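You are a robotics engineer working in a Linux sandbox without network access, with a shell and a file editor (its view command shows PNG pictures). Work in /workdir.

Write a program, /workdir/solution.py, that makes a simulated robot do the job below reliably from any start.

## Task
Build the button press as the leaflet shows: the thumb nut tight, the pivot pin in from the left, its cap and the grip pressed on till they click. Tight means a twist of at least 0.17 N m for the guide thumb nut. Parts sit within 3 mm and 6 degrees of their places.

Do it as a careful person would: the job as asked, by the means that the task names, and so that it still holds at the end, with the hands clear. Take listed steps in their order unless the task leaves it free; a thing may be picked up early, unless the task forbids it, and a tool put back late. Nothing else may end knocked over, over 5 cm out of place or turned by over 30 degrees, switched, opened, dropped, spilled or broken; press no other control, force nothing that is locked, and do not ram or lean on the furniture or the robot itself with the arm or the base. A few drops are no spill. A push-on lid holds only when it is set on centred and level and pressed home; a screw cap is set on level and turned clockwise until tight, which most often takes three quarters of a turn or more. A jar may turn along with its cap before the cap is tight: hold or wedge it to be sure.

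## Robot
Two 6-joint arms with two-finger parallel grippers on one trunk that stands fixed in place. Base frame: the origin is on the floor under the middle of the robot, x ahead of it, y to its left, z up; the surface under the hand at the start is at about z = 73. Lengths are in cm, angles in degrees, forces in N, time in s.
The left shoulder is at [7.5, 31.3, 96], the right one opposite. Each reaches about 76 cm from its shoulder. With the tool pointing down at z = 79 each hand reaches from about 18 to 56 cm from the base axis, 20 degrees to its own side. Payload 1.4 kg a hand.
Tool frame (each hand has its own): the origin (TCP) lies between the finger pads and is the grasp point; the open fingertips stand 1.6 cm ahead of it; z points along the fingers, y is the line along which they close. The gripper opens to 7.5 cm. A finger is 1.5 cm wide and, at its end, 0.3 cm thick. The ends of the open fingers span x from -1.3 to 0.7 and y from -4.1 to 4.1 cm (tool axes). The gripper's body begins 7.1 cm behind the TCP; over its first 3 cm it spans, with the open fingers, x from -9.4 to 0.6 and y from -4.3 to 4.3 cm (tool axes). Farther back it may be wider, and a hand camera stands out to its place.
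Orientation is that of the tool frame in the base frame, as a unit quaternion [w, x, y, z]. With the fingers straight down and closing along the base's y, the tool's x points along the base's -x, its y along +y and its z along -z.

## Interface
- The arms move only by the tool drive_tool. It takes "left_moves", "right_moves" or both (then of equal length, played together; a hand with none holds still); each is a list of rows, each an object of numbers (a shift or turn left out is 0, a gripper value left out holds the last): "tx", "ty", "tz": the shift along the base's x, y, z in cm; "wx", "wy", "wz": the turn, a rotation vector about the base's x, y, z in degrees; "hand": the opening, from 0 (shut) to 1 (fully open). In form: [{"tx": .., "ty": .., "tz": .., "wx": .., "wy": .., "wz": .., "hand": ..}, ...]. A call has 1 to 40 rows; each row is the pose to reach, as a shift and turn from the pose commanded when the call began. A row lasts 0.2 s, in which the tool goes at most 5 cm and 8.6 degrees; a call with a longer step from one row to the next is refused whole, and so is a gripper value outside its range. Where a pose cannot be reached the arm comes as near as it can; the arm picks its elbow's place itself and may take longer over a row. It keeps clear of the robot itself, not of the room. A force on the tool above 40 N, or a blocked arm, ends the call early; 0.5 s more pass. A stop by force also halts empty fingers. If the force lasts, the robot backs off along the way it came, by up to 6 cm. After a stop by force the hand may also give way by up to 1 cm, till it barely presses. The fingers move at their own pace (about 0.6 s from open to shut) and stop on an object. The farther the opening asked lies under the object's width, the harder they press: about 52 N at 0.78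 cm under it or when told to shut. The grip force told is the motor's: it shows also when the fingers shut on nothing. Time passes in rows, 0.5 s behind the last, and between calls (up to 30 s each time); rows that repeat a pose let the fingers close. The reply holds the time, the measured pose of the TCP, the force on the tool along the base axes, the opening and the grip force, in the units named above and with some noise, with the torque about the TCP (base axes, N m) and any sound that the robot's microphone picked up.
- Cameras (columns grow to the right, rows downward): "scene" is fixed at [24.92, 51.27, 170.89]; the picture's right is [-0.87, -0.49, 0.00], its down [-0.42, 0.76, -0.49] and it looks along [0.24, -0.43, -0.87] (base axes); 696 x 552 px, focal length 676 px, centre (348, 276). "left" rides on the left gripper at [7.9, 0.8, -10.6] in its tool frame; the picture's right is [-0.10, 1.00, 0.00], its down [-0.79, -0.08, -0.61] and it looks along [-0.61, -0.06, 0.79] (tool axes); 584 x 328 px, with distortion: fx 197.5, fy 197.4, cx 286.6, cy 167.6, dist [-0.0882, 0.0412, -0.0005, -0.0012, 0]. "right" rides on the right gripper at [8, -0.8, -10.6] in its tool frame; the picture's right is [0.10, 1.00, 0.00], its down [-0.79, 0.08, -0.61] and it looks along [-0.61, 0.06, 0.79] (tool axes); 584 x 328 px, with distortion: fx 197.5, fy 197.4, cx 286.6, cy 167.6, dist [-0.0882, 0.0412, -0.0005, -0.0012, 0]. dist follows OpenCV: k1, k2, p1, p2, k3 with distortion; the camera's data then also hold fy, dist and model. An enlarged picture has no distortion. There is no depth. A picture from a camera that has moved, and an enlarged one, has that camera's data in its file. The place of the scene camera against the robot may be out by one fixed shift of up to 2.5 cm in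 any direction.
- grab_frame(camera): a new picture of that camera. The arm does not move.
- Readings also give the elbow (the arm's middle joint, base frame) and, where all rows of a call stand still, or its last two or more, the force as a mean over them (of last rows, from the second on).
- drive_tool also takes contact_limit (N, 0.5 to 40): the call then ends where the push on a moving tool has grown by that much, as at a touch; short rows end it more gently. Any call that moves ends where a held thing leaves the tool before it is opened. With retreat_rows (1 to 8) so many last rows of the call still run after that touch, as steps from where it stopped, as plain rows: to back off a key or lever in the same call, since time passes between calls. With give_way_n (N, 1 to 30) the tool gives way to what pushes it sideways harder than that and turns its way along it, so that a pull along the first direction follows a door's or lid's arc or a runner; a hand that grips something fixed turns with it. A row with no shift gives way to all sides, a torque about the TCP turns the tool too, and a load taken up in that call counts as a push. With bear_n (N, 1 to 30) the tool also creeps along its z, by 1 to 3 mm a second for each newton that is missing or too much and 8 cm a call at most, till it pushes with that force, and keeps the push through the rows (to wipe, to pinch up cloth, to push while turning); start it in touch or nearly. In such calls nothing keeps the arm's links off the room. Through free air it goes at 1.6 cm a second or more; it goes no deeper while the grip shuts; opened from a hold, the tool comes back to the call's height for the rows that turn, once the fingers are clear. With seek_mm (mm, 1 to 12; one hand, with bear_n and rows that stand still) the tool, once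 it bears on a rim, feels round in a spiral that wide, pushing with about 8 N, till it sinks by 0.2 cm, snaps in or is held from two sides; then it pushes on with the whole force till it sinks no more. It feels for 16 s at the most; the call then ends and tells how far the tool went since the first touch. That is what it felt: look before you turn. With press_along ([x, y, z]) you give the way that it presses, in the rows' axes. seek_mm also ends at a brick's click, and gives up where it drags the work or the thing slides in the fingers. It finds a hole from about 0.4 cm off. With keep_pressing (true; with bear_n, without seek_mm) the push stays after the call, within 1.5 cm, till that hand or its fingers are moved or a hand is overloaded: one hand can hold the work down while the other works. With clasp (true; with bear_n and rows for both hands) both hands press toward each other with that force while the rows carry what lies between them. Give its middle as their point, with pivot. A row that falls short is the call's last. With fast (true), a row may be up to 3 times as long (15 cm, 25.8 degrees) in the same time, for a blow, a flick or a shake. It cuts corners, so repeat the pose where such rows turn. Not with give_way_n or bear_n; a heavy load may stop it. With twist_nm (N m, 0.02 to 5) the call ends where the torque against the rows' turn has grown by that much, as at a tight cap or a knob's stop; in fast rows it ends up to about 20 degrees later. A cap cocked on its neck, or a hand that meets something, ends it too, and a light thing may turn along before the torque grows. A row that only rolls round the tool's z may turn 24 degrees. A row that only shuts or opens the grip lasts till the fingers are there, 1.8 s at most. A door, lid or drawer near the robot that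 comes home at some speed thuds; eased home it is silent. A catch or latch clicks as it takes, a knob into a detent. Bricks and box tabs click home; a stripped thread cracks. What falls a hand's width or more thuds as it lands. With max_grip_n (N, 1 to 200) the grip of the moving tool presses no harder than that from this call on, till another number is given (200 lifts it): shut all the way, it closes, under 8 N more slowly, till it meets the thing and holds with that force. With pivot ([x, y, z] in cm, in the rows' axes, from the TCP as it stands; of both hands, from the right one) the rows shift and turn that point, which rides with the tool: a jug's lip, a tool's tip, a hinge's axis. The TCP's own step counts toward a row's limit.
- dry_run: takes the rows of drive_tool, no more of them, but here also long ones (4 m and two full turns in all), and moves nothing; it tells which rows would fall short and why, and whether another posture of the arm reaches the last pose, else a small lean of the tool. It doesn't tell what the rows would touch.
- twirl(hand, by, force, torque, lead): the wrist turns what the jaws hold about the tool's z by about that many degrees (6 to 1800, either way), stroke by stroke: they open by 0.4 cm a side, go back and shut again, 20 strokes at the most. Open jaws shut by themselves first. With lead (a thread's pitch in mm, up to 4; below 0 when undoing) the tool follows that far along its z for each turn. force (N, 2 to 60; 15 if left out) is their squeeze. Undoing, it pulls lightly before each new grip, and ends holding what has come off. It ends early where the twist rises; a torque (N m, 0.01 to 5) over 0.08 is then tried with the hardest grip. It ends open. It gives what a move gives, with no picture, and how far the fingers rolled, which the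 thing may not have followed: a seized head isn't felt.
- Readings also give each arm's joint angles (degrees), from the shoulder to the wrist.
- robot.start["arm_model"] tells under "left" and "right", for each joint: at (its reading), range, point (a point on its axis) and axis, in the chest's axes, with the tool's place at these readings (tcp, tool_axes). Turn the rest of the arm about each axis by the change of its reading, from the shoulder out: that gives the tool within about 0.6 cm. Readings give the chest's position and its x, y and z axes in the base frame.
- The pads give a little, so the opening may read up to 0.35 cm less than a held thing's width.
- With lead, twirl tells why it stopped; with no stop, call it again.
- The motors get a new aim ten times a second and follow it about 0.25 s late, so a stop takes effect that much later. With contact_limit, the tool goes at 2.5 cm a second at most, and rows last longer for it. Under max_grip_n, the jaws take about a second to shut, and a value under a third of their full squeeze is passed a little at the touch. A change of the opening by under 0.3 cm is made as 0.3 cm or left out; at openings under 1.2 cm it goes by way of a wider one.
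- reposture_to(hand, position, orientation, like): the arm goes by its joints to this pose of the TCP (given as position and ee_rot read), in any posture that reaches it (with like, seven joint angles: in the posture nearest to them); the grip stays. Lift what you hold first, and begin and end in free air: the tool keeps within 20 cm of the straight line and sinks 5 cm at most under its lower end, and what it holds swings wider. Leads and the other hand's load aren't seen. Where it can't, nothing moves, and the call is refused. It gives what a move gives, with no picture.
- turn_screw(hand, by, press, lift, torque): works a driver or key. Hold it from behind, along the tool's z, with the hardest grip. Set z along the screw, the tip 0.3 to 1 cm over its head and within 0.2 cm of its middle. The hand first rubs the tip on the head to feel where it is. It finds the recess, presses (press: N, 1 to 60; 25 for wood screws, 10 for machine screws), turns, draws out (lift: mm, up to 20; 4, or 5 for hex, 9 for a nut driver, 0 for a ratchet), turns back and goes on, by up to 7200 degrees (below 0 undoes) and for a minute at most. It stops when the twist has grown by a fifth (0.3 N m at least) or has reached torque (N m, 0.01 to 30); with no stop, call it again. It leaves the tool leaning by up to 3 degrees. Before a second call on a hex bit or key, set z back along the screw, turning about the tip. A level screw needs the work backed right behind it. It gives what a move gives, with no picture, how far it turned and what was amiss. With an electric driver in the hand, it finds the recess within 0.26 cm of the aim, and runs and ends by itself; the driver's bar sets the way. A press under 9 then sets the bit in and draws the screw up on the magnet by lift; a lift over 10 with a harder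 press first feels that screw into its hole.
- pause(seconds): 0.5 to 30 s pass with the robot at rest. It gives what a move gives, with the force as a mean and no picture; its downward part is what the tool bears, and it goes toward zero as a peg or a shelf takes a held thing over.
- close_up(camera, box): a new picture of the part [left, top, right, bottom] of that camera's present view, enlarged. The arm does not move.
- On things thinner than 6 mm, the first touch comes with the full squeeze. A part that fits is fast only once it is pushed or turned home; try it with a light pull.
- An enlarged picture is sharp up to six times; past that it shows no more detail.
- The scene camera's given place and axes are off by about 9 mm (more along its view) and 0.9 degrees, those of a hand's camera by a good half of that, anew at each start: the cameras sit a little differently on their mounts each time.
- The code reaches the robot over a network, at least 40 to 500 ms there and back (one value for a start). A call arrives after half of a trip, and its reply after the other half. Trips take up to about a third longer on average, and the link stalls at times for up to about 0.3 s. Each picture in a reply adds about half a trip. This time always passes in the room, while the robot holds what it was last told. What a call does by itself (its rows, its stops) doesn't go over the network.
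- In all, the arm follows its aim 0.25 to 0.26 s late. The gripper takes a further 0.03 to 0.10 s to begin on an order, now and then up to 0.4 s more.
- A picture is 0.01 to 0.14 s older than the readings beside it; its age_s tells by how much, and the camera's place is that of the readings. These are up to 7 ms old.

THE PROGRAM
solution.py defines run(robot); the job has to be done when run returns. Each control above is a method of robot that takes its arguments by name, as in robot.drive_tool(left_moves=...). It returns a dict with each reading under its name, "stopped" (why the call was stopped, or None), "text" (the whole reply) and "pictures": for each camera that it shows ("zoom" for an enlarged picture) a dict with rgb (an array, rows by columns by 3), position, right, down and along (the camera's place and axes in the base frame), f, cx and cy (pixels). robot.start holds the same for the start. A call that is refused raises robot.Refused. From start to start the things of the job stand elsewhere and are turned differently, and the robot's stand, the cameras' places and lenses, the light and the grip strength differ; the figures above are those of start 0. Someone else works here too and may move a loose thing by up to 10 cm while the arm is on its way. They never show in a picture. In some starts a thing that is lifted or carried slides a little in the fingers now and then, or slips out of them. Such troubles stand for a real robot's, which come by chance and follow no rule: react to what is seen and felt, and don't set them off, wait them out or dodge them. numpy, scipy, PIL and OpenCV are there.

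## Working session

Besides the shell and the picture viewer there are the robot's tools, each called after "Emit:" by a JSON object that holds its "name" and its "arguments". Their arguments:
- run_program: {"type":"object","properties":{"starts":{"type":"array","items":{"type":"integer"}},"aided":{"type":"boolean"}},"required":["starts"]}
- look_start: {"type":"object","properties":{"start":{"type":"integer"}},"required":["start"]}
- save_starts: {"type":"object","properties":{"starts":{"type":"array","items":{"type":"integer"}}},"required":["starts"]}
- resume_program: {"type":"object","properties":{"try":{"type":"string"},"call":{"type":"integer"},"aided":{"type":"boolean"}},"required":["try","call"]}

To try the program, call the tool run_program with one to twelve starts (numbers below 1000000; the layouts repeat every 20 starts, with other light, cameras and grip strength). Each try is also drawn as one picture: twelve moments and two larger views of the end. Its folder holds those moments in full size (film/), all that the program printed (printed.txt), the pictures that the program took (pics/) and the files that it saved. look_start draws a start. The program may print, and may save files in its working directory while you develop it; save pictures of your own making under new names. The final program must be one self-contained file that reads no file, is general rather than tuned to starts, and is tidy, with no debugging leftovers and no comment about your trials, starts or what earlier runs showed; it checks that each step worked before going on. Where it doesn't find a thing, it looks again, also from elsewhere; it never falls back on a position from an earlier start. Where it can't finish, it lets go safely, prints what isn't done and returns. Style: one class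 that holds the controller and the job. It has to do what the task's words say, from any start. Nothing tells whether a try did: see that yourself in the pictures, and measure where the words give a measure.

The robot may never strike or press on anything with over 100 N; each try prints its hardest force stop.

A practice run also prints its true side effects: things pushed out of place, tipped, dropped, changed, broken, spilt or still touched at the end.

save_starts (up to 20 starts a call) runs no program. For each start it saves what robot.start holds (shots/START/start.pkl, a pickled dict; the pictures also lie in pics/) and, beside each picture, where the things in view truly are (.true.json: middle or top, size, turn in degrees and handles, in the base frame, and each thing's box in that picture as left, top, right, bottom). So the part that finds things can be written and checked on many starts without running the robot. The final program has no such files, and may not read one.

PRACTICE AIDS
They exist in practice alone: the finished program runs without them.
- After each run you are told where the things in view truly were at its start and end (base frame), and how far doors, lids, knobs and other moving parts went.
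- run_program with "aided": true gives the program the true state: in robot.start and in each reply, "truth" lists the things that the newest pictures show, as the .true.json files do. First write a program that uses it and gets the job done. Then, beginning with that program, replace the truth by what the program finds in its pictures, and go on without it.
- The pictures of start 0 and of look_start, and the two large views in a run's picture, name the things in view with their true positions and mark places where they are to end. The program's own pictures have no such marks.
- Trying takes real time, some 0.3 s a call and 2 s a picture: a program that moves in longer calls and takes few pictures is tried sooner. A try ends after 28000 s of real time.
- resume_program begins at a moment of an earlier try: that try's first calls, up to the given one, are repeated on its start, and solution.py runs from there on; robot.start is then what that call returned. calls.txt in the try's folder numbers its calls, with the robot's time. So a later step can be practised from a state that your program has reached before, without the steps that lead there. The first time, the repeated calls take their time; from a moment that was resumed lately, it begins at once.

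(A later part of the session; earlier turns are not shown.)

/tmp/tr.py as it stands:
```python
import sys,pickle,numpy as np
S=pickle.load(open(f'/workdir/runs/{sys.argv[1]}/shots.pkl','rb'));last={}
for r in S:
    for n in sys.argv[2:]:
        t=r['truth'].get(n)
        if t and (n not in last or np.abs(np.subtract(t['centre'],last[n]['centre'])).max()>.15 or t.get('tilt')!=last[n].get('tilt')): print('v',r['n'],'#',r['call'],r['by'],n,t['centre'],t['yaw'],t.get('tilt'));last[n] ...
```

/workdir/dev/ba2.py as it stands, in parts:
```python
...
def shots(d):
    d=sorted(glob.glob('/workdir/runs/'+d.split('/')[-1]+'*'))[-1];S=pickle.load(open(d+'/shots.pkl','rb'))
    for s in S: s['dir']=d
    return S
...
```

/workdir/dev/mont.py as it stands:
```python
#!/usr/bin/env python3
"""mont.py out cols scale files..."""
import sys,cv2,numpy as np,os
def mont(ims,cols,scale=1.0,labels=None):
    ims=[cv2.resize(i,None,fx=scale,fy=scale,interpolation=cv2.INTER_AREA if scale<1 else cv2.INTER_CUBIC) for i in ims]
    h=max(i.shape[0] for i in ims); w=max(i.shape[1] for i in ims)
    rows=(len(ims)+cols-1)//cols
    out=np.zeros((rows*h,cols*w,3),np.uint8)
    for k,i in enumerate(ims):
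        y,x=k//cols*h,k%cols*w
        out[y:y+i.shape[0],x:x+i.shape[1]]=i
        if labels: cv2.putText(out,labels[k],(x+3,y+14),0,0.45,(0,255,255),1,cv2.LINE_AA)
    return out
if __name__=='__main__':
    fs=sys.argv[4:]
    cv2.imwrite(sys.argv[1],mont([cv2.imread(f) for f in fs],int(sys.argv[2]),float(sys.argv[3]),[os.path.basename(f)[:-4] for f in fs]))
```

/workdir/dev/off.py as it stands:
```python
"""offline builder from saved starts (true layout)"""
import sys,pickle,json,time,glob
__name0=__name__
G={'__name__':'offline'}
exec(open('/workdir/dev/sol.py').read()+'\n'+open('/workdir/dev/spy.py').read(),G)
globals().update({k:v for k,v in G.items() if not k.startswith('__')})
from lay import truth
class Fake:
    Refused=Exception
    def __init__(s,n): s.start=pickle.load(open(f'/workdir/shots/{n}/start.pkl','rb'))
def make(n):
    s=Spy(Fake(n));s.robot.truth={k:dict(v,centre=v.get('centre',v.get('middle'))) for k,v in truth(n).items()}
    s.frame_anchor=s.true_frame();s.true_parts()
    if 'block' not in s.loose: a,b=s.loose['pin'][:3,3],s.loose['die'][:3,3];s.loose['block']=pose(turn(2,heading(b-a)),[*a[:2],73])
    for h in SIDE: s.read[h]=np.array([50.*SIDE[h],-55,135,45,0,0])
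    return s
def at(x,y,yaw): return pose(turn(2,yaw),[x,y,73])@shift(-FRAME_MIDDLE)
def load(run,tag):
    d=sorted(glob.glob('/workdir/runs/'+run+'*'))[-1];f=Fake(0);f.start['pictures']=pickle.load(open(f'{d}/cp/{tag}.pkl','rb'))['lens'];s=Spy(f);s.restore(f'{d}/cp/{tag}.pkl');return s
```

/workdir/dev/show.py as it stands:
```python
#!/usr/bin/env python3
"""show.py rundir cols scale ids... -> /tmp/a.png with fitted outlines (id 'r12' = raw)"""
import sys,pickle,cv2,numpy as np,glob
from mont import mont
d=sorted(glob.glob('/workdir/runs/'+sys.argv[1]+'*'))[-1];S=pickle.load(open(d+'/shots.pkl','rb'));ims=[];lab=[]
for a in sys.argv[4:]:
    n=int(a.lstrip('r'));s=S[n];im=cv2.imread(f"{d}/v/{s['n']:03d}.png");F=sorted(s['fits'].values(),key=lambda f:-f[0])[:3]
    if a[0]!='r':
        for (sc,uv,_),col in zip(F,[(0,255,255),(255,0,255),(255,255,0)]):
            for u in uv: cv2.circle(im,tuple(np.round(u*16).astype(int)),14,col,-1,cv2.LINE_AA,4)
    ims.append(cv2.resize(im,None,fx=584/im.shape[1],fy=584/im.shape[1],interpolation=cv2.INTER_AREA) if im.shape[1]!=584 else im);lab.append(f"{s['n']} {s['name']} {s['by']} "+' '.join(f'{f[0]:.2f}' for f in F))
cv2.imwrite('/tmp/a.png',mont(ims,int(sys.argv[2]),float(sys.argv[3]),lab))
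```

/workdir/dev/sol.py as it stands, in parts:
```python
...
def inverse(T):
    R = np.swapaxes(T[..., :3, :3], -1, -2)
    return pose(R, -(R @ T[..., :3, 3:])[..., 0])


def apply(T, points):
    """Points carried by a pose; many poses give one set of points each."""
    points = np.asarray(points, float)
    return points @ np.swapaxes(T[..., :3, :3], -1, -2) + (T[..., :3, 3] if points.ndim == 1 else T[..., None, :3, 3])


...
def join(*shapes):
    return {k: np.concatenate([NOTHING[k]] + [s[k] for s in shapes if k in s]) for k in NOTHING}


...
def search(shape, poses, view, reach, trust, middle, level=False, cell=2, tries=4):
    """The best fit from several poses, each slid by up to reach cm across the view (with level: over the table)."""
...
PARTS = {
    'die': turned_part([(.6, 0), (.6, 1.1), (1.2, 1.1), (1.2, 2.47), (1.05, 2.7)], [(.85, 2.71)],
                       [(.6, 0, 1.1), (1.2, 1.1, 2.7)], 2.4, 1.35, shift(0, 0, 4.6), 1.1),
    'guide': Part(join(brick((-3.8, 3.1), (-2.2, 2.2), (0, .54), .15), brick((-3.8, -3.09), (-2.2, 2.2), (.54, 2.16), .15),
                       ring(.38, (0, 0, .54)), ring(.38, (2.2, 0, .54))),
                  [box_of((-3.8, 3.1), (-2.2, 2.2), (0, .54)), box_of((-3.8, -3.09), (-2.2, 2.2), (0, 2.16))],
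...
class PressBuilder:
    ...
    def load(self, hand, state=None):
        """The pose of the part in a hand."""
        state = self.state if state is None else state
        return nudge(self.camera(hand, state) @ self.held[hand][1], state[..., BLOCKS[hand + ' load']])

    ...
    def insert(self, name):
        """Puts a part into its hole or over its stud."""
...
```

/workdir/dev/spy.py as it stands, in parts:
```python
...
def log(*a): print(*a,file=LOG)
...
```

View /tmp/a.png

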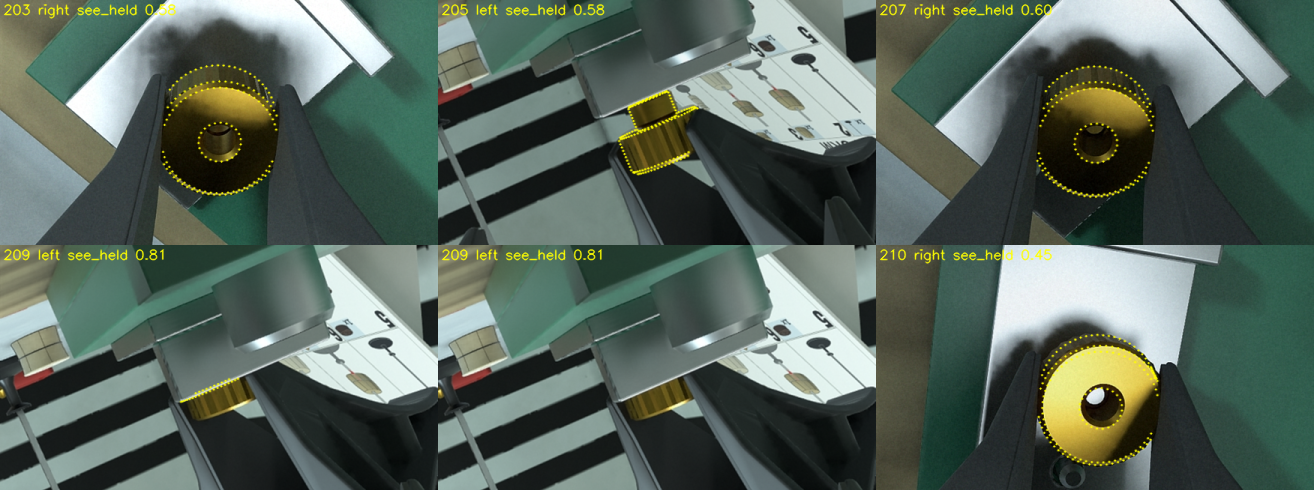

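```bash
cd /workdir; grep -v "twist\|drag" runs/047_start103/log.txt | sed 's/ lag .*//; s/real=[0-9]* cpu=[0-9]*//' | cut -c1-150 | awk '/take left ram True gap 2.49/{f=1} f' | head -42;  grep -v "twist\|drag" runs/047_start103/log.txt | sed 's/ lag .*//; s/real=[0-9]* cpu=[0-9]*//' | cut -c1-150 | awk '/take left ram True gap 2.46/{f=1} f' | head -30; python /tmp/tr.py 047_start103 'press ram' 'return spring' | tail -32
```

```text
[#591 t=1082 ] take left ram True gap 2.49 [ -8.  21. 123. -13.  -1.   0.]
   v266 left frame ok 0.62 [ 0.   -0.    0.   -0.01  0.   -0.  ]
   v267 left held True 0.60 [ 0.03  0.04 -0.04] [ 0.07 -0.07 -0.  ]
   v268 left focus spring True 0.59 [-0.05  0.05  0.02 -0.01  0.01 -0.  ]
   v269 right frame ok 0.65 [ 0.04 -0.02  0.02  0.   -0.02 -0.03]
   v270 right held True 0.66 [ 0.16  0.13 -0.11] [ 0.66 -0.91  0.02]
   v271 right focus spring True 0.70 [-0.1   0.03  0.11 -0.01  0.01 -0.  ]
   settle in 4
   v272 left frame ok 0.61 [-0.   -0.    0.02 -0.    0.02 -0.  ]
   v273 left held True 0.56 [ 0.08 -0.11  0.01] [-0.14  0.07 -0.1 ]
   v274 left focus spring False 0.46 [-0.1   0.01  0.11 -0.01  0.01 -0.  ]
   v275 right frame ok 0.65 [ 0.02 -0.    0.01  0.   -0.01 -0.01]
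   v276 right held True 0.69 [ 0.06  0.05 -0.04] [ 0.11 -0.17  0.01]
   v277 right focus spring False 0.74 [-0.1   0.    0.11 -0.01  0.01 -0.  ]
   v278 left frame ok 0.65 [ 0.    0.    0.01 -0.    0.01 -0.  ]
   v279 left held True 0.57 [-0. -0. -0.] [-0.07  0.04 -0.  ]
   v280 left focus spring False 0.54 [-0.1  -0.02  0.11 -0.01  0.01 -0.  ]
   v281 right frame ok 0.69 [-0.02  0.01 -0.   -0.01  0.01  0.01]
   v282 right held True 0.63 [ 0.01  0.01 -0.  ] [ 0.04 -0.01  0.  ]
   v283 right focus spring True 0.64 [-0.04  0.07  0.08 -0.1   0.    0.  ]
   settle in 4
   #623 put_ram [-0.12 -0.26  9.09] -> [ 0.32  0.24  9.05 -0.85 -1.58  0.  ]
   v284 left frame ok 0.61 [ 0.   -0.    0.01 -0.01  0.01 -0.  ]
   v285 left held True 0.61 [-0.12 -0.07 -0.02] [-0.43  0.66  0.01]
   v286 left focus spring True 0.54 [ 0.53 -0.22  0.12 -0.11 -0.01  0.  ]
   v287 right frame ok 0.69 [-0.01 -0.   -0.   -0.    0.01  0.  ]
   v288 right held True 0.66 [0.03 0.04 0.03] [ 0.19 -0.16  0.02]
   v289 right focus spring True 0.64 [ 0.55 -0.2   0.13 -0.1  -0.02  0.  ]
[#629 t=1112 ] TROUBLE ram the ram is not in the spring
   v290 left held True 0.48 [-0.   -0.14  0.09] [-0.08  0.35 -0.09]
[#636 t=1128 ] set_down ['left'] None
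[#636 t=1128 ] recover [Trouble('the ram is not in the spring')] None
   v291 scene frame ok 0.69 [ 0. -0. -0. -0. -0. -0.]
   v293 block loose 0.86 [ 0.15  0.01 -0.05]
   v294 pin loose 0.66 [0.15 0.   0.03]
   v295 lever loose 0.83 [-0.02 -0.06  0.01]
   v296 grip loose 0.69 [-0.02 -0.08 -0.1 ]
   v297 cap loose 0.66 [-0.02 -0.08 -0.03]
   v298 ram loose 0.14 None
[#646 t=1139 ] forget ['ram'] None
[#654 t=1155 ] inspect_loose ['ram'] None
[#654 t=1155 ] survey 15 pics; sought [] errors {'block': 1.7, 'pin': 1.7, 'ram': 1.9} frame [ 47.85 -12.77 -86.9 ] ([49.3, -12.7], -87.0, 0)
[#1004 t=1588 ] take left ram True gap 2.46 [ 49.  42. 114.  31. -34.  78.]
   v582 left frame ok 0.55 [-0.   -0.    0.01  0.    0.01  0.  ]
   v583 left held True 0.53 [-0.01 -0.03 -0.02] [-0.26  0.16  0.01]
   v584 left focus spring True 0.51 [ 0.54  0.54  0.13 -0.01  0.01 -0.  ]
   v585 right frame ok 0.62 [ 0.   -0.   -0.   -0.    0.01 -0.  ]
   v586 right held True 0.63 [ 0.24  0.2  -0.18] [ 0.68 -0.8   0.01]
   v587 right focus spring True 0.58 [ 0.63  0.63  0.09 -0.03 -0.    0.  ]
   ! #1014 drive_tool None ['heard: thud']
   settle in 4
   v588 left frame ok 0.65 [ 0.    0.    0.01  0.    0.01 -0.  ]
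   v589 left held True 0.62 [-0.01 -0.    0.  ] [-0.05  0.05 -0.01]
   v590 left focus spring False 0.12 [ 0.63  0.62  0.09 -0.02 -0.01  0.  ]
   v591 right frame ok 0.64 [-0.   -0.   -0.   -0.    0.01 -0.  ]
   v592 right held True 0.55 [ 0.08  0.08 -0.06] [ 0.13 -0.17  0.03]
   v593 right focus spring False 0.17 [ 0.64  0.62  0.09 -0.02 -0.02  0.  ]
   v594 left frame ok 0.65 [-0.   -0.    0.01  0.    0.01 -0.  ]
   v595 left held True 0.64 [-0.  0.  0.] [-0.03  0.04 -0.  ]
   v596 left focus spring False 0.14 [ 0.64  0.61  0.09 -0.01 -0.03  0.  ]
   v597 right frame ok 0.66 [ 0.02 -0.01  0.01  0.01 -0.01 -0.01]
   v598 right held True 0.67 [ 0.02  0.01 -0.01] [ 0.01 -0.04  0.01]
   v599 right focus spring False 0.07 [ 0.64  0.61  0.09 -0.01 -0.03  0.  ]
   v600 left frame ok 0.66 [-0.  0.  0.  0.  0.  0.]
   v601 left held True 0.65 [-0.    0.   -0.01] [-0.02  0.03 -0.  ]
   v602 left focus spring False 0.14 [ 0.64  0.6   0.09 -0.01 -0.03  0.  ]
   v603 right frame ok 0.66 [-0.01  0.   -0.   -0.    0.    0.01]
   v604 right held True 0.62 [0.01 0.02 0.01] [ 0.03 -0.05  0.02]
   v605 right focus spring False 0.20 [ 0.64  0.6   0.09 -0.01 -0.03  0.  ]
[#1038 t=1623 ] TROUBLE ram the ram or its place is not seen
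   v606 left held True 0.49 [-0.13 -0.19  0.08] [-0.41  1.03 -0.05]
[#1045 t=1638 ] set_down ['left'] None
v 0 # 3 overviews press ram [52.9, 21.7, 78.0] 144.0 0
v 0 # 3 overviews return spring [29.9, -4.2, 74.2] 41.0 0
v 236 # 530 see_held return spring [29.8, -4.3, 76.0] 40.0 0
v 237 # 533 look_at_frame return spring [44.9, -11.2, 93.4] -7.0 1
v 241 # 540 look_at_frame return spring [45.0, -11.2, 92.5] -7.0 1
v 245 # 548 look_at_frame return spring [45.0, -11.3, 92.7] -7.0 1
v 249 # 557 look_at_frame return spring [44.9, -11.1, 92.5] -6.0 1
v 253 # 566 look_at_frame return spring [44.9, -11.0, 92.5] -6.0 0
v 265 # 591 see_held press ram [52.9, 22.4, 79.8] 144.0 2
v 266 # 594 look_at_frame press ram [46.0, -9.6, 99.0] 109.0 1
v 272 # 605 look_at_frame press ram [44.7, -11.0, 99.0] 107.0 1
v 272 # 605 look_at_frame return spring [44.9, -11.9, 92.5] -3.0 0
v 284 # 624 look_at_frame press ram [45.0, -11.1, 98.7] 107.0 1
v 284 # 624 look_at_frame return spring [44.9, -11.8, 92.5] -5.0 1
v 290 # 632 see_held press ram [36.8, 3.1, 78.7] 107.0 2
v 290 # 632 see_held return spring [44.9, -11.8, 92.5] -5.0 0
v 291 # 639 check_frame press ram [26.8, 6.3, 74.0] -161.0 86
v 323 # 689 look_at_frame return spring [45.0, -11.5, 93.1] -5.0 1
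v 327 # 696 look_at_frame return spring [45.2, -11.3, 92.5] -5.0 1
v 331 # 706 look_at_frame return spring [45.2, -11.3, 92.5] -5.0 0
v 345 # 733 see_held press ram [27.1, 6.7, 76.2] -160.0 86
v 346 # 736 see_held press ram [44.4, 38.1, 78.5] -15.0 5
v 347 # 743 take press ram [41.9, 40.9, 74.0] -141.0 86
v 581 # 1004 see_held press ram [41.7, 40.9, 75.7] -139.0 85
v 582 # 1008 look_at_frame press ram [44.9, -10.4, 97.6] 55.0 3
v 582 # 1008 look_at_frame return spring [45.6, -11.7, 92.5] -9.0 3
v 585 # 1011 look_at_frame return spring [45.6, -11.7, 92.5] -9.0 4
v 588 # 1019 look_at_frame press ram [45.6, -11.7, 99.1] 56.0 1
v 588 # 1019 look_at_frame return spring [50.7, -14.8, 79.8] 38.0 90
v 600 # 1033 look_at_frame press ram [45.5, -11.7, 98.9] 56.0 1
v 606 # 1041 see_held press ram [36.9, 2.8, 79.3] 58.0 3
v 607 # 1048 check_frame press ram [37.3, 2.7, 78.0] 59.0 0
```

```bash
cd /workdir/dev; export OMP_NUM_THREADS=1 OPENBLAS_NUM_THREADS=1; cat > /tmp/arr.py <<'E'
import sys,pickle,glob,numpy as np
sys.path.insert(0,'/workdir/dev')
from sol import *
np.set_printoptions(precision=2,suppress=True,linewidth=170)
for run in sys.argv[1:]:
  for d in sorted(glob.glob(f'/workdir/runs/{run}*')):
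    try: S=pickle.load(open(d+'/shots.pkl','rb'))
    except Exception as e: continue
    out=[]
    for a,b in zip(S,S[1:]):
        if a['by'] in('see_held',) and b['by']=='look_at_frame' and b['name'] in b['held'] and b['call']-a['call']>=2 and S[a['n']-1]['by'] in('take',):
            h=b['name'];n,P=b['held'][h];T=b['camera']@P
            off=apply(inverse(b['frame']@PARTS[n].seat),T[:3,3]);off[2]-=PARTS[n].depth+1
            if np.linalg.norm(off)<6: out.append(f"{n}{h[0]} {np.hypot(*off[:2]):.1f}/{off[2]:+.1f}")
    print(d[-12:],' | '.join(out))
E
python /tmp/arr.py 047 046; grep " lag " ../runs/047_start103/log.txt | sed 's/.*\(#[0-9]* [a-z_]*\).*lag/\1/' | tail -12
```

```text
047_start100 diel 0.5/-0.6 | guider 0.6/-1.0 | nutr 0.2/-0.1 | bushl 0.2/-0.3 | springr 0.4/-0.2 | raml 0.7/-0.7 | leverr 0.5/-1.0 | pinl 0.6/+0.2 | capr 0.1/-0.0 | gripr 0.5/-0.4
047_start102 diel 0.5/-0.5 | guider 0.7/-0.7 | nutr 0.2/-0.3 | bushl 0.5/-0.3 | springl 0.1/-0.1 | raml 0.6/-0.8 | leverr 0.2/-1.5 | pinl 0.5/+0.0 | capr 0.4/+0.1 | gripr 0.8/+0.0
047_start103 dier 0.4/-0.6 | guider 0.9/-1.2 | nutl 1.6/-0.6 | bushr 0.4/-0.5 | springr 0.1/-0.1 | raml 2.3/-0.4 | raml 1.1/-1.8
047_start105 diel 0.1/-0.1 | guider 0.4/-0.6 | nutr 0.2/-0.1 | bushr 0.2/-0.3 | springl 0.4/-0.2 | raml 0.6/-0.8 | leverr 0.7/-1.5 | pinl 0.5/+0.1 | capr 0.3/+0.0 | gripr 0.6/+0.3
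047_start110 diel 0.5/-0.4 | guider 0.7/-1.2 | nutr 0.2/-0.1 | bushl 0.4/-0.3 | springr 0.2/-0.2 | ramr 0.9/-1.0 | ramr 0.8/-0.9 | leverr 0.5/-1.1 | pinl 0.4/+0.1 | capr 0.4/+0.0 | gripr 0.5/-0.1
047_start111 diel 0.2/-0.5 | guider 0.2/-0.9 | nutr 0.1/-0.2 | bushr 0.5/-0.8 | springr 0.4/-0.3 | raml 0.6/-1.0 | leverr 0.6/-1.1 | pinl 0.3/-0.0 | capr 0.1/-0.0 | gripr 0.6/+0.2
047_start112 diel 0.5/+0.1 | guider 0.2/-0.6 | nutr 0.4/-0.2
047_start115 dier 0.7/-0.7 | guider 0.9/-1.0 | nutr 0.3/-0.7 | bushl 0.3/-0.0 | springl 0.3/-0.2 | raml 0.6/-0.8 | leverr 0.6/-1.0 | pinl 0.4/+0.2 | capr 0.4/+0.1 | gripr 0.9/+0.1
047_start116 dier 0.3/-0.3 | guider 0.2/-0.4 | nutr 0.2/-0.0 | bushl 0.3/-0.3 | springr 0.4/-0.2 | raml 0.8/-0.8 | leverr 0.6/-1.1 | pinl 0.5/-0.0 | capr 0.7/+0.1 | gripr 0.1/-0.3
047_start117 dier 0.4/-0.6 | guider 0.6/-0.6 | nutr 0.1/-0.1 | bushr 0.2/-0.2 | springl 0.7/-0.2 | raml 0.6/-0.6 | leverr 0.8/-1.0 | pinl 0.5/+0.2 | capr 0.8/+0.0 | gripr 0.2/-0.2
/047_start87 dier 0.4/-0.5
/047_start89 dier 0.2/-0.5 | guider 0.1/-1.1 | nutr 0.3/-0.3 | bushl 0.4/-0.2 | springr 0.2/-0.4 | ramr 0.8/-1.0 | springl 0.5/-0.3 | ramr 0.5/-0.3 | leverr 0.5/-1.0 | pinl 0.4/-0.1 | capr 1.2/-0.3 | gripr 0.6/+0.1
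/046_start81 diel 0.3/-0.2 | guider 0.9/-0.3 | nutr 0.2/-0.1 | nutr 0.5/+0.2 | bushr 0.5/-0.6 | springl 0.2/-0.3 | raml 0.2/-0.2 | leverr 0.6/-1.1 | pinl 1.2/-0.2 | capr 0.2/+0.2 | gripr 0.3/+0.1
/046_start82 diel 0.5/-0.6 | guider 0.4/-1.3 | nutr 0.5/-0.1 | bushr 0.1/-0.1 | springl 0.5/-0.1 | raml 1.0/-0.9 | leverr 0.9/-0.9 | pinl 0.3/+0.3 | capr 0.6/-0.2 | gripr 0.1/-0.2
/046_start84 diel 0.5/-0.3 | guider 0.5/-0.6 | nutr 0.0/-0.1 | bushl 0.1/-0.0 | springl 0.2/+0.0 | raml 0.7/-0.8 | leverr 0.5/-1.0 | pinl 0.3/+0.1 | capr 0.5/-0.2 | gripr 0.6/+0.2
/046_start86 dier 0.1/-0.2 | guider 0.9/-1.1 | nutr 0.2/-0.4 | bushr 0.3/-0.4 | springr 0.4/-0.1 | ramr 0.5/-0.9 | leverr 0.5/-0.9 | pinl 0.5/+0.0 | capr 0.4/+0.1 | gripr 0.7/-0.0
/046_start87 
/046_start88 diel 0.3/-0.5 | guider 0.7/-0.8 | nutr 0.2/-0.0 | bushl 0.5/-0.7 | springl 0.2/+0.2 | raml 0.8/-0.8 | leverr 1.1/-1.0 | pinl 0.3/-0.1 | capr 0.2/+0.1 | gripr 0.9/+0.2
/046_start89 dier 0.3/-0.3 | guider 0.4/-0.7 | nutr 0.2/-0.1 | bushl 1.2/-0.3 | springr 0.3/-0.3 | ramr 0.4/-0.6 | leverr 0.8/-0.8 | pinl 0.3/-0.2 | capr 0.4/+0.2 | capr 0.3/+0.2
/046_start93 diel 0.6/-0.3 | guider 0.3/-1.2 | nutr 0.1/+0.0 | bushl 0.3/-0.6 | springl 0.2/+0.1 | raml 1.6/-0.6 | leverr 1.3/-0.5 | pinl 0.5/+0.4 | capr 0.2/+0.1 | gripr 0.4/-0.1
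/046_start94 dier 0.3/-0.4 | guider 0.5/-0.6 | nutr 0.4/-0.3 | bushr 0.3/-0.3 | springr 0.1/-0.2 | ramr 0.7/-0.8 | leverr 0.6/-0.9 | pinl 0.7/-0.1 | capr 0.5/+0.3 | gripr 0.8/+0.2
/046_start99 dier 0.3/-0.5 | guider 0.6/-0.6 | nutr 0.4/-0.6 | bushr 0.3/-0.5 | springr 0.3/+0.0 | raml 0.6/-0.7 | leverr 0.4/-1.2 | pinl 0.3/+0.1 | capr 0.6/-0.0 | gripr 0.6/+0.2
#223 rock [-0.6 -1.  -0.7 -0.6] [0.5 0.7 0.7 0.6]
#224 lower [-0.6 -1.  -0.7 -0.6] [0.5 0.7 0.7 0.6]
#225 rock [-0.6 -1.  -0.7 -0.6] [0.5 0.7 0.7 0.6]
#226 lower [-0.6 -1.  -0.7 -0.6] [0.5 0.7 0.7 0.6]
#227 rock [-0.6 -1.  -0.7 -0.6] [0.5 0.7 0.7 0.6]
#349 rock [-1.2 -1.2 -2.5  2.3] [ 0.4  1.8 -0.2  2.5]
#481 rock [-0.5 -1.1 -0.6 -0.5] [0.4 0.8 0.7 0.4]
#482 rock [-0.5 -1.1 -0.6 -0.5] [0.4 0.8 0.7 0.4]
#499 lower [-0.6 -1.  -0.6 -1.1] [0.4 0.8 0.7 0.3]
#556 put_spring [-0.6 -1.1 -0.2 -1. ] [0.4 0.8 1.  0.1]
#623 put_ram [-2.1 -2.  -1.1 -1.4] [0.3 0.6 1.4 0.8]
#695 put_spring [-0.7 -0.4 -0.3 -0.7] [ 0.3  0.6  0.6 -0. ]
```

```bash
cd /workdir; cat > /tmp/lag.py <<'E'
import re,glob,numpy as np
np.set_printoptions(precision=1,suppress=True,linewidth=170)
D={}
for f in glob.glob('runs/04[567]_*/log.txt'):
    step=None
    for l in open(f):
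        m=re.search(r'STEP (\w+)',l)
        if m: step=m.group(1)
        if ' lag ' in l and '->' in l:
            v=[float(x) for x in re.findall(r'-?\d+\.\d*',l.split(' lag ')[1])]
            if len(v)==8: D.setdefault(step,{}).setdefault(f,v)
for k,v in D.items():
    v=np.array(list(v.values()));print(k,len(v),np.percentile(v,8,0),np.median(v,0),np.percentile(v,92,0))
E
python /tmp/lag.py; sed -n '/^def give/,/^def /p' src/a_space.py; grep -n STIFFNESS src/a_space.py; grep -n "lag" src/*.py | grep -v "^src/d_core"
```

```text
die 30 [-0.6 -1.3 -1.1 -1.3  0.2  0.6  0.2  0.2] [-0.4 -0.9 -0.6 -0.7  0.4  0.8  0.5  0.5] [-0.3  0.  -0.2 -0.2  0.5  1.7  0.9  1.3]
guide 24 [-1.1 -1.6 -0.8 -1.9  0.3  0.5  0.3  0.3] [-0.5 -1.2 -0.5 -0.8  0.4  0.8  0.4  0.6] [-0.3 -0.4 -0.2 -0.6  0.6  1.1  1.2  1. ]
nut 20 [-0.9 -1.2 -1.8 -0.9  0.3  0.6  0.2  0.4] [-0.4 -0.8 -0.6 -0.5  0.4  0.9  0.5  0.6] [-0.2 -0.5  0.1 -0.2  0.5  1.5  1.   1.7]
bush 22 [-0.7 -1.4 -0.9 -1.5  0.3  0.4 -0.1 -0.3] [-0.4 -1.  -0.2 -1.2  0.5  0.6  0.8  0.2] [-0.2 -0.5  0.2 -0.7  0.7  0.9  1.4  0.5]
spring 22 [-0.7 -1.3 -0.9 -1.4  0.4  0.5  0.4 -0.1] [-0.5 -0.9 -0.2 -1.   0.6  0.7  0.9  0.3] [-0.2 -0.5  0.  -0.6  0.7  1.   1.1  0.9]
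ram 22 [-0.7 -1.8 -1.5 -2.4  0.2  0.  -0.  -0.8] [-0.4 -1.3 -0.7 -2.   0.5  0.5  0.6 -0.2] [-0.1 -0.9 -0.2 -1.4  0.7  0.8  1.1  0.7]
lever 21 [-1.  -2.3 -0.8 -1.9  0.3 -0.   0.4 -0.2] [-0.6 -2.1 -0.3 -1.5  0.5  0.1  0.8  0.2] [-0.3 -1.6  0.1 -1.   0.6  0.3  1.1  0.6]
pin 21 [-0.9 -1.3 -0.9 -2.   0.   0.3  0.3 -0.7] [-0.5 -0.7 -0.5 -1.5  0.5  0.9  0.7 -0.2] [-0.3 -0.4  0.2 -1.   0.9  1.1  1.4  0.2]
cap 21 [-1.  -1.7 -0.6 -1.5  0.2  0.4  0.6 -0.3] [-0.7 -1.2  0.  -0.7  0.4  0.6  1.2  0.5] [-0.5 -0.8  0.5 -0.1  0.6  1.   1.8  1. ]
grip 20 [-0.5 -1.4 -0.7 -1.4  0.4  0.2  0.5 -0. ] [-0.3 -1.1 -0.2 -0.8  0.5  0.5  0.9  0.4] [-0.2 -0.8  0.4 -0.6  0.7  0.7  1.4  0.7]
def give(hand, q, point, force, torque=(0, 0, 0)):
    """Degrees by which the joints' aims must lead so that a point of the tool pushes with that force."""
    J = jacobian(hand, q, point)
    return np.degrees((np.degrees(J[:3]).T @ force / 100 + J[3:].T @ torque) / STIFFNESS)


def tool_axes(yaw, tilt, roll=0):
110:STIFFNESS = np.array([80., 80, 80, 10, 10, 10])
175:    return np.degrees((np.degrees(J[:3]).T @ force / 100 + J[3:].T @ torque) / STIFFNESS)
src/g_haul.py:96:        """Slides the held frame through stances, aiming farther ahead where it lags."""
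```

```bash
cd /workdir; grep -v "^   v\|twist\|settle\|drag" runs/047_start110/log.txt | sed 's/ lag .*//; s/real=[0-9]* cpu=[0-9]*//' | cut -c1-170 | awk '/STEP grip/{f=1} f' | head -32;  python /tmp/tr.py 047_start110 'lever grip' | tail -12
```

```text
[#1413 t=1922 ] STEP grip
[#1413 t=1922 ] plan grip right 80 w 2.18 skew 0 cost 0.0 None
[#1422 t=1936 ] take right grip True gap 2.1 [-20.  35. 108.  28.  -0.  40.]
   #1442 put_grip [ 0.03 -0.01  4.32] -> [ 0.19 -0.08  3.78 -1.74 -0.26  0.45]
   #1474 put_grip [-0.04 -0.    4.49] -> [-0.06 -0.12  3.38 -0.81  0.12  0.17]
   #1481 lower [ 0.2  -0.22  3.28] -> [ 0.19 -0.27  3.18 -1.79  0.32  0.52]
   #1482 rock [ 0.19 -0.27  3.18] -> [ 0.11 -0.26  3.23 -0.75 -0.34  0.31]
   #1483 lower [ 0.11 -0.26  3.23] -> [ 0.08 -0.27  3.17 -2.13  0.19  0.08]
   #1484 rock [ 0.08 -0.27  3.17] -> [ 0.08 -0.28  3.24 -0.65 -0.12  0.42]
   #1485 lower [ 0.08 -0.28  3.24] -> [ 0.02 -0.43  3.23 -2.04  0.3   0.02]
[#1485 t=1991 ] lower ['right'] False
   ! #1493 drive_tool None ['heard: thud']
[#1494 t=1996 ] leave ['right'] None
[#1507 t=2014 ] forget ['grip'] None
[#1507 t=2014 ] see_seated TROUBLE the grip is not at its place
[#1507 t=2014 ] TROUBLE grip the grip is not at its place
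[#1507 t=2014 ] recover [Lost('the grip is not at its place')] None
[#1537 t=2046 ] inspect_loose ['grip'] None
[#1537 t=2046 ] survey 28 pics; sought ['grip'] errors {} frame [ 48.14  -8.5  -85.75] ([47.9, -8.1], -86.0, 0)
[#1537 t=2046 ] STEP grip
[#1537 t=2046 ] refute ['grip'] None
[#1537 t=2046 ] CHECKPOINT fail_plan_1537 call 1537
[#1537 t=2046 ] TROUBLE grip there is no way to take the grip
[#1537 t=2046 ] recover [Trouble('there is no way to take the grip')] None
[#1567 t=2078 ] inspect_loose ['grip'] None
[#1567 t=2078 ] survey 28 pics; sought ['grip'] errors {} frame [ 48.14  -8.5  -85.75] ([47.9, -8.1], -86.0, 0)
[#1567 t=2078 ] STEP grip
[#1567 t=2078 ] refute ['grip'] None
[#1567 t=2078 ] CHECKPOINT fail_plan_1567 call 1567
[#1567 t=2078 ] TROUBLE grip there is no way to take the grip
[#1567 t=2078 ] recover [Trouble('there is no way to take the grip')] None
[#1597 t=2111 ] inspect_loose ['grip'] None
v 49 # 72 check_frame lever grip [54.6, -36.0, 74.4] 69.0 84
v 99 # 151 see_held lever grip [54.3, -36.0, 75.6] 70.0 83
v 100 # 153 see_held lever grip [39.1, -45.9, 76.1] 117.0 86
v 101 # 159 check_frame lever grip [38.4, -45.3, 74.4] 121.0 84
v 619 # 1422 see_held lever grip [38.5, -45.5, 76.4] 119.0 85
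v 620 # 1425 look_at_frame lever grip [27.4, -8.2, 95.7] 91.0 93
v 626 # 1436 look_at_frame lever grip [28.1, -7.9, 95.6] 94.0 90
v 632 # 1444 look_at_frame lever grip [27.9, -8.2, 95.8] 95.0 89
v 644 # 1464 look_at_frame lever grip [27.8, -8.0, 96.0] 95.0 90
v 650 # 1475 look_at_frame lever grip [28.6, -7.9, 96.0] 95.0 89
v 656 # 1486 look_at_frame lever grip [28.6, -7.7, 96.0] 97.0 88
v 662 # 1497 look_at_frame lever grip [35.6, -7.6, 76.1] 65.0 134
```

```bash
cd /workdir; for d in runs/04[567]_*; do awk '/STEP grip/{f=1} f' $d/log.txt | grep "put_grip\|lower \[" | sed 's/ lag .*//; s/real=[0-9]* cpu=[0-9]*//' | awk '/put_grip/{sub(/.*-> \[/,""); split($0,a," "); printf "g%s ", a[3]} /#[0-9]* lower/{sub(/.*-> \[/,""); split($0,a," "); printf "l%s ", a[3]} END{print ""}' | sed "s#^#${d:5} #"; done | grep " g"; cd dev; python show.py 047_start110 3 0.75 650 651 652 653 654 655 656 658 661
```

```text
045_start66 g3.37 l1.61 l0.04 
045_start71 g3.89 g2.94 l1.05 l-0.02 
045_start77 g2.91 l1.12 l-0.04 
046_start81 g2.75 l1.17 l0.1 
046_start82 g3.01 l1.2 l0.13 
046_start84 g3.2 l1.54 l0.44 l-0.03 
046_start86 g3.12 l1.24 l0.11 
046_start88 g3.93 g3.11 l1.22 l0.02 
046_start93 g3.3 l1.09 l0.02 
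046_start94 g3.83 g3.76 g3.81 g3.02 l1.54 l0.27 l-0.14 
046_start99 g3.9 g3.73 g3.42 l1.15 l-0.32 
047_start100 g2.94 l0.61 l-0.15 
047_start102 g3.02 l1.2 l0.04 
047_start105 g2.99 l0.94 l0.07 
047_start110 g3.78 g3.38 l3.18 l3.17 l3.23 
047_start111 g4.08 g3.1 l1.44 l0.15 l0.13 
047_start115 g3.91 g3.87 g3.89 g2.89 l1.42 l0.15 
047_start116 g3. l1.26 l0.1 
047_start117 g3.69 g3.59 g3.04 l1.16 l0.03 
047_start89 g3.73 g2.92 l1.24 l-0.05 
```

View /tmp/a.png

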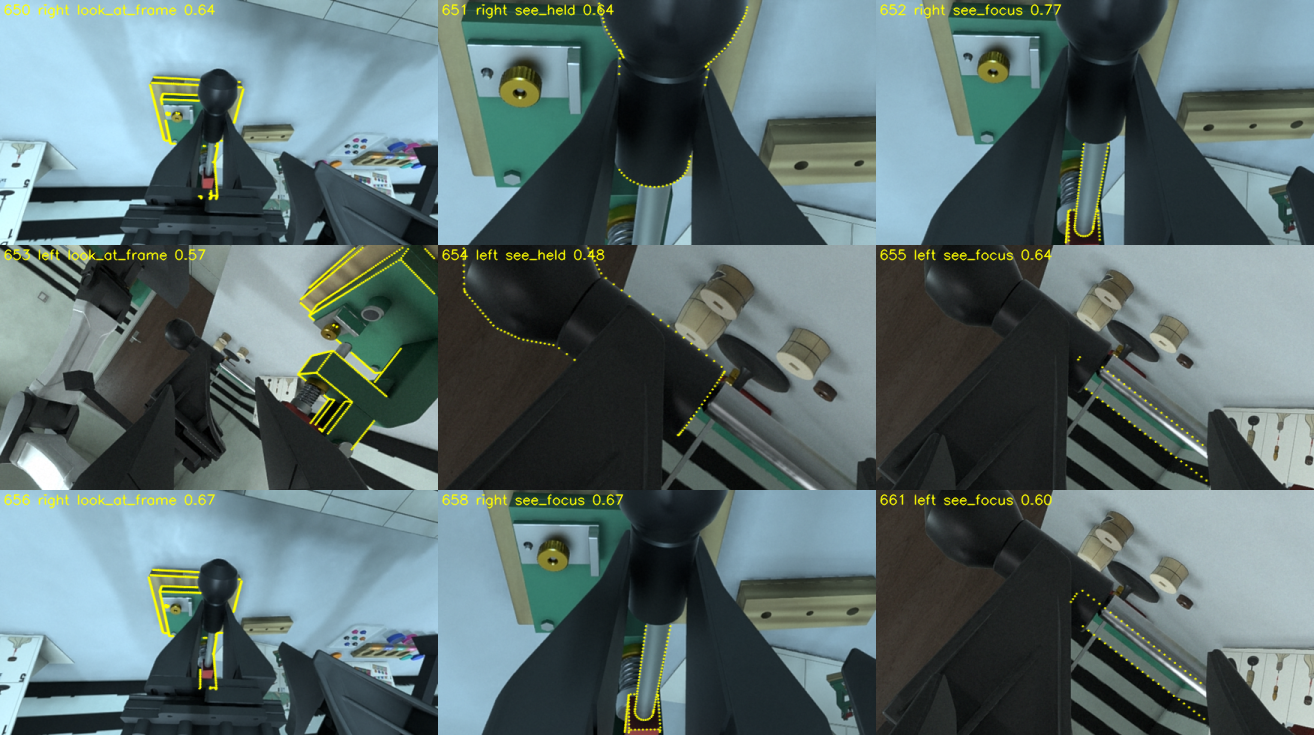

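```bash
cd /workdir; grep -v "^   v\|twist\|settle\|drag" runs/047_start87/log.txt | sed 's/ lag .*//; s/real=[0-9]* cpu=[0-9]*//' | cut -c1-220 | awk '/STEP guide/{f=1} f' | head -32;  python /tmp/tr.py 047_start87 'edge guide' | tail -12; ls runs/047_start87 runs/047_start87/cp; grep -n "^ *2[0-9][0-9]" runs/047_start87/calls.txt | head -5 | cut -c1-300
```

```text
[#248 t=386 ] STEP guide
[#248 t=386 ] plan guide right 40 w 4.4 skew 0 cost 2.7 (array([ 48.22, -48.73]), array([-0.,  0.,  1.]))
[#259 t=410 ] take right guide True gap 4.37 [ -5.  62.  68.  13. -11. -13.]
[#265 t=424 ] set_down ['right'] None
[#265 t=424 ] plan guide right 20 w 4.4 skew 0 cost 0.4 None
[#277 t=439 ] take right guide True gap 4.37 [-16.  68.  57.  65. -18.  62.]
   ! #278 drive_tool stopped in row 6 (right hand): the held thing left the tool; the commanded pose is now the measured one ['stopped in row 6 (right hand): the held thing left the tool; the commanded pose is now the me
[#278 t=442 ] forget ['guide'] None
[#278 t=442 ] CHECKPOINT fail_travel_278 call 278
[#278 t=442 ] TROUBLE guide the guide slipped out of the right hand
[#278 t=442 ] recover [Lost('the guide slipped out of the right hand')] None
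[#315 t=544 ] inspect_loose ['guide'] None
[#315 t=544 ] survey 35 pics; sought ['guide'] errors {} frame [ 47.63 -14.46 -84.94] ([47.2, -14.6], -86.0, 0)
[#315 t=544 ] STEP guide
[#315 t=544 ] plan guide right 20 w 4.4 skew 0 cost 1.4 None
[#327 t=567 ] take right guide True gap 4.37 [-15.  65.  59.  64. -17.  61.]
   ! #328 drive_tool stopped in row 19 (right hand): the held thing left the tool; the commanded pose is now the measured one ['heard: thud', 'stopped in row 19 (right hand): the held thing left the tool; the commanded p
[#328 t=572 ] forget ['guide'] None
[#328 t=572 ] CHECKPOINT fail_travel_328 call 328
[#328 t=572 ] TROUBLE guide the guide slipped out of the right hand
[#328 t=572 ] recover [Lost('the guide slipped out of the right hand')] None
   ! #329 drive_tool None ['heard: thud']
[#365 t=671 ] inspect_loose ['guide'] None
[#365 t=671 ] survey 35 pics; sought ['guide'] errors {'guide': 45.7} frame [ 47.64 -14.47 -84.95] ([47.2, -14.6], -86.0, 0)
[#365 t=671 ] STEP guide
[#367 t=683 ] forget ['guide'] None
[#367 t=683 ] take right guide False gap 6.38 [  2.  18. 143.  19.  45.  89.]
[#367 t=683 ] tumble ['guide'] None
[#426 t=854 ] refute ['guide'] None
[#426 t=854 ] inspect_loose ['guide'] None
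[#433 t=876 ] inspect_loose ['guide'] None
[#433 t=876 ] survey 60 pics; sought ['guide'] errors {'guide': 90.9} frame [ 47.64 -14.48 -84.96] ([47.2, -14.6], -86.0, 0)
v 0 # 3 overviews edge guide [67.7, -38.6, 74.1] -23.0 0
v 149 # 259 see_held edge guide [66.9, -38.5, 74.3] -24.0 3
v 150 # 261 see_held edge guide [46.7, -49.0, 74.7] 49.0 1
v 151 # 268 take edge guide [47.1, -49.0, 74.1] 47.0 0
v 153 # 277 see_held edge guide [46.8, -48.9, 75.0] 47.0 1
v 154 # 280 check_frame edge guide [46.9, -48.2, 74.1] 47.0 0
v 191 # 327 see_held edge guide [47.2, -47.9, 75.8] 45.0 1
v 192 # 330 check_frame edge guide [-3.0, -47.2, 1.1] -149.0 0
runs/047_start87:
calls.txt
cp
film
film.png
log.txt
pics
printed.txt
shots.pkl
solution.py
v

runs/047_start87/cp:
die.pkl
fail_travel_278.pkl
fail_travel_328.pkl
home.pkl
ready.pkl
200:200 340.0 s drive_tool
201:201 340.2 s close_up
202:202 340.8 s close_up
203:203 341.2 s close_up
204:204 341.8 s close_up
```

```bash
cd /workdir; for d in runs/04[3-7]_*; do grep -h "slipped\|thud" $d/log.txt | grep -v recover | cut -c1-175 | sed "s#^#${d:5} #; s/real=[0-9]* cpu=[0-9]*//"; done | grep -v TROUBLE | cut -c1-200 | tail -50
```

```text
045_start73    ! #623 drive_tool stopped in row 17 (left hand): the held thing left the tool; the commanded pose is now the measured one ['heard: thud', 'stopped in row 17 (left hand): th
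046_start89    ! #1186 drive_tool None ['heard: thud']
047_start103    ! #1014 drive_tool None ['heard: thud']
047_start110    ! #1493 drive_tool None ['heard: thud']
047_start87    ! #328 drive_tool stopped in row 19 (right hand): the held thing left the tool; the commanded pose is now the measured one ['heard: thud', 'stopped in row 19 (right hand): 
047_start87    ! #329 drive_tool None ['heard: thud']
047_start89    ! #656 drive_tool None ['heard: thud']
```

```bash
cd /workdir; for d in runs/04[0-7]_*; do grep -h "left the tool\|TROUBLE [a-z]* the [a-z]* slipped" $d/log.txt | grep -v recover | sed "s#^#${d:5} #; s/real=[0-9]* cpu=[0-9]*//; s/the held thing left the tool; the commanded pose is now the measured one//g" | cut -c1-130; done | tail -50; sed -n '/^def make/,$p' dev/off.py | head -40
```

```text
040_start5    ! #86 drive_tool stopped in row 7 (right hand):  ['stopped in row 7 (right hand): ']
042_start40    ! #720 drive_tool stopped in row 7 (right hand):  ['stopped in row 7 (right hand): ']
042_start40 [#720 t=1161 ] TROUBLE lever the lever slipped out of the right hand
045_start73    ! #623 drive_tool stopped in row 17 (left hand):  ['heard: thud', 'stopped in row 17 (left hand): ']
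045_start73 [#623 t=1111 ] TROUBLE guide the guide slipped out of the left hand
045_start73    ! #794 drive_tool stopped in row 9 (left hand):  ['stopped in row 9 (left hand): ']
045_start73 [#794 t=1692 ] TROUBLE guide the guide slipped out of the left hand
045_start74    ! #383 drive_tool stopped in row 8 (right hand):  ['stopped in row 8 (right hand): ']
045_start74 [#383 t=724 ] TROUBLE nut the nut slipped out of the right hand
046_start89    ! #102 drive_tool stopped in row 8 (right hand):  ['stopped in row 8 (right hand): ']
046_start89    ! #202 drive_tool stopped in row 7 (right hand):  ['stopped in row 7 (right hand): ']
046_start89 [#202 t=375 ] TROUBLE die the die slipped out of the right hand
047_start103    ! #121 drive_tool stopped in row 4 (right hand):  ['stopped in row 4 (right hand): ']
047_start103 [#121 t=215 ] TROUBLE guide the guide slipped out of the right hand
047_start103    ! #149 drive_tool stopped in row 9 (right hand):  ['stopped in row 9 (right hand): ']
047_start103 [#149 t=255 ] TROUBLE guide the guide slipped out of the right hand
047_start103    ! #263 drive_tool stopped in row 5 (right hand):  ['stopped in row 5 (right hand): ']
047_start103 [#263 t=405 ] TROUBLE nut the nut slipped out of the right hand
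047_start110    ! #70 drive_tool stopped in row 10 (right hand):  ['stopped in row 10 (right hand): ']
047_start110    ! #98 drive_tool stopped in row 7 (right hand):  ['stopped in row 7 (right hand): ']
047_start116    ! #711 drive_tool stopped in row 4 (right hand):  ['stopped in row 4 (right hand): ']
047_start116 [#711 t=1221 ] TROUBLE lever the lever slipped out of the right hand
047_start116    ! #729 drive_tool stopped in row 8 (right hand):  ['stopped in row 8 (right hand): ']
047_start116 [#729 t=1251 ] TROUBLE lever the lever slipped out of the right hand
047_start87    ! #278 drive_tool stopped in row 6 (right hand):  ['stopped in row 6 (right hand): ']
047_start87 [#278 t=442 ] TROUBLE guide the guide slipped out of the right hand
047_start87    ! #328 drive_tool stopped in row 19 (right hand):  ['heard: thud', 'stopped in row 19 (right hand): ']
047_start87 [#328 t=572 ] TROUBLE guide the guide slipped out of the right hand
047_start89    ! #822 drive_tool stopped in row 8 (left hand):  ['stopped in row 8 (left hand): ']
047_start89 [#822 t=1586 ] TROUBLE spring the spring slipped out of the left hand
def make(n):
    s=Spy(Fake(n));s.robot.truth={k:dict(v,centre=v.get('centre',v.get('middle'))) for k,v in truth(n).items()}
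    s.frame_anchor=s.true_frame();s.true_parts()
    if 'block' not in s.loose: a,b=s.loose['pin'][:3,3],s.loose['die'][:3,3];s.loose['block']=pose(turn(2,heading(b-a)),[*a[:2],73])
    for h in SIDE: s.read[h]=np.array([50.*SIDE[h],-55,135,45,0,0])
    return s
def at(x,y,yaw): return pose(turn(2,yaw),[x,y,73])@shift(-FRAME_MIDDLE)
def load(run,tag):
    d=sorted(glob.glob('/workdir/runs/'+run+'*'))[-1];f=Fake(0);f.start['pictures']=pickle.load(open(f'{d}/cp/{tag}.pkl','rb'))['lens'];s=Spy(f);s.restore(f'{d}/cp/{tag}.pkl');return s
```

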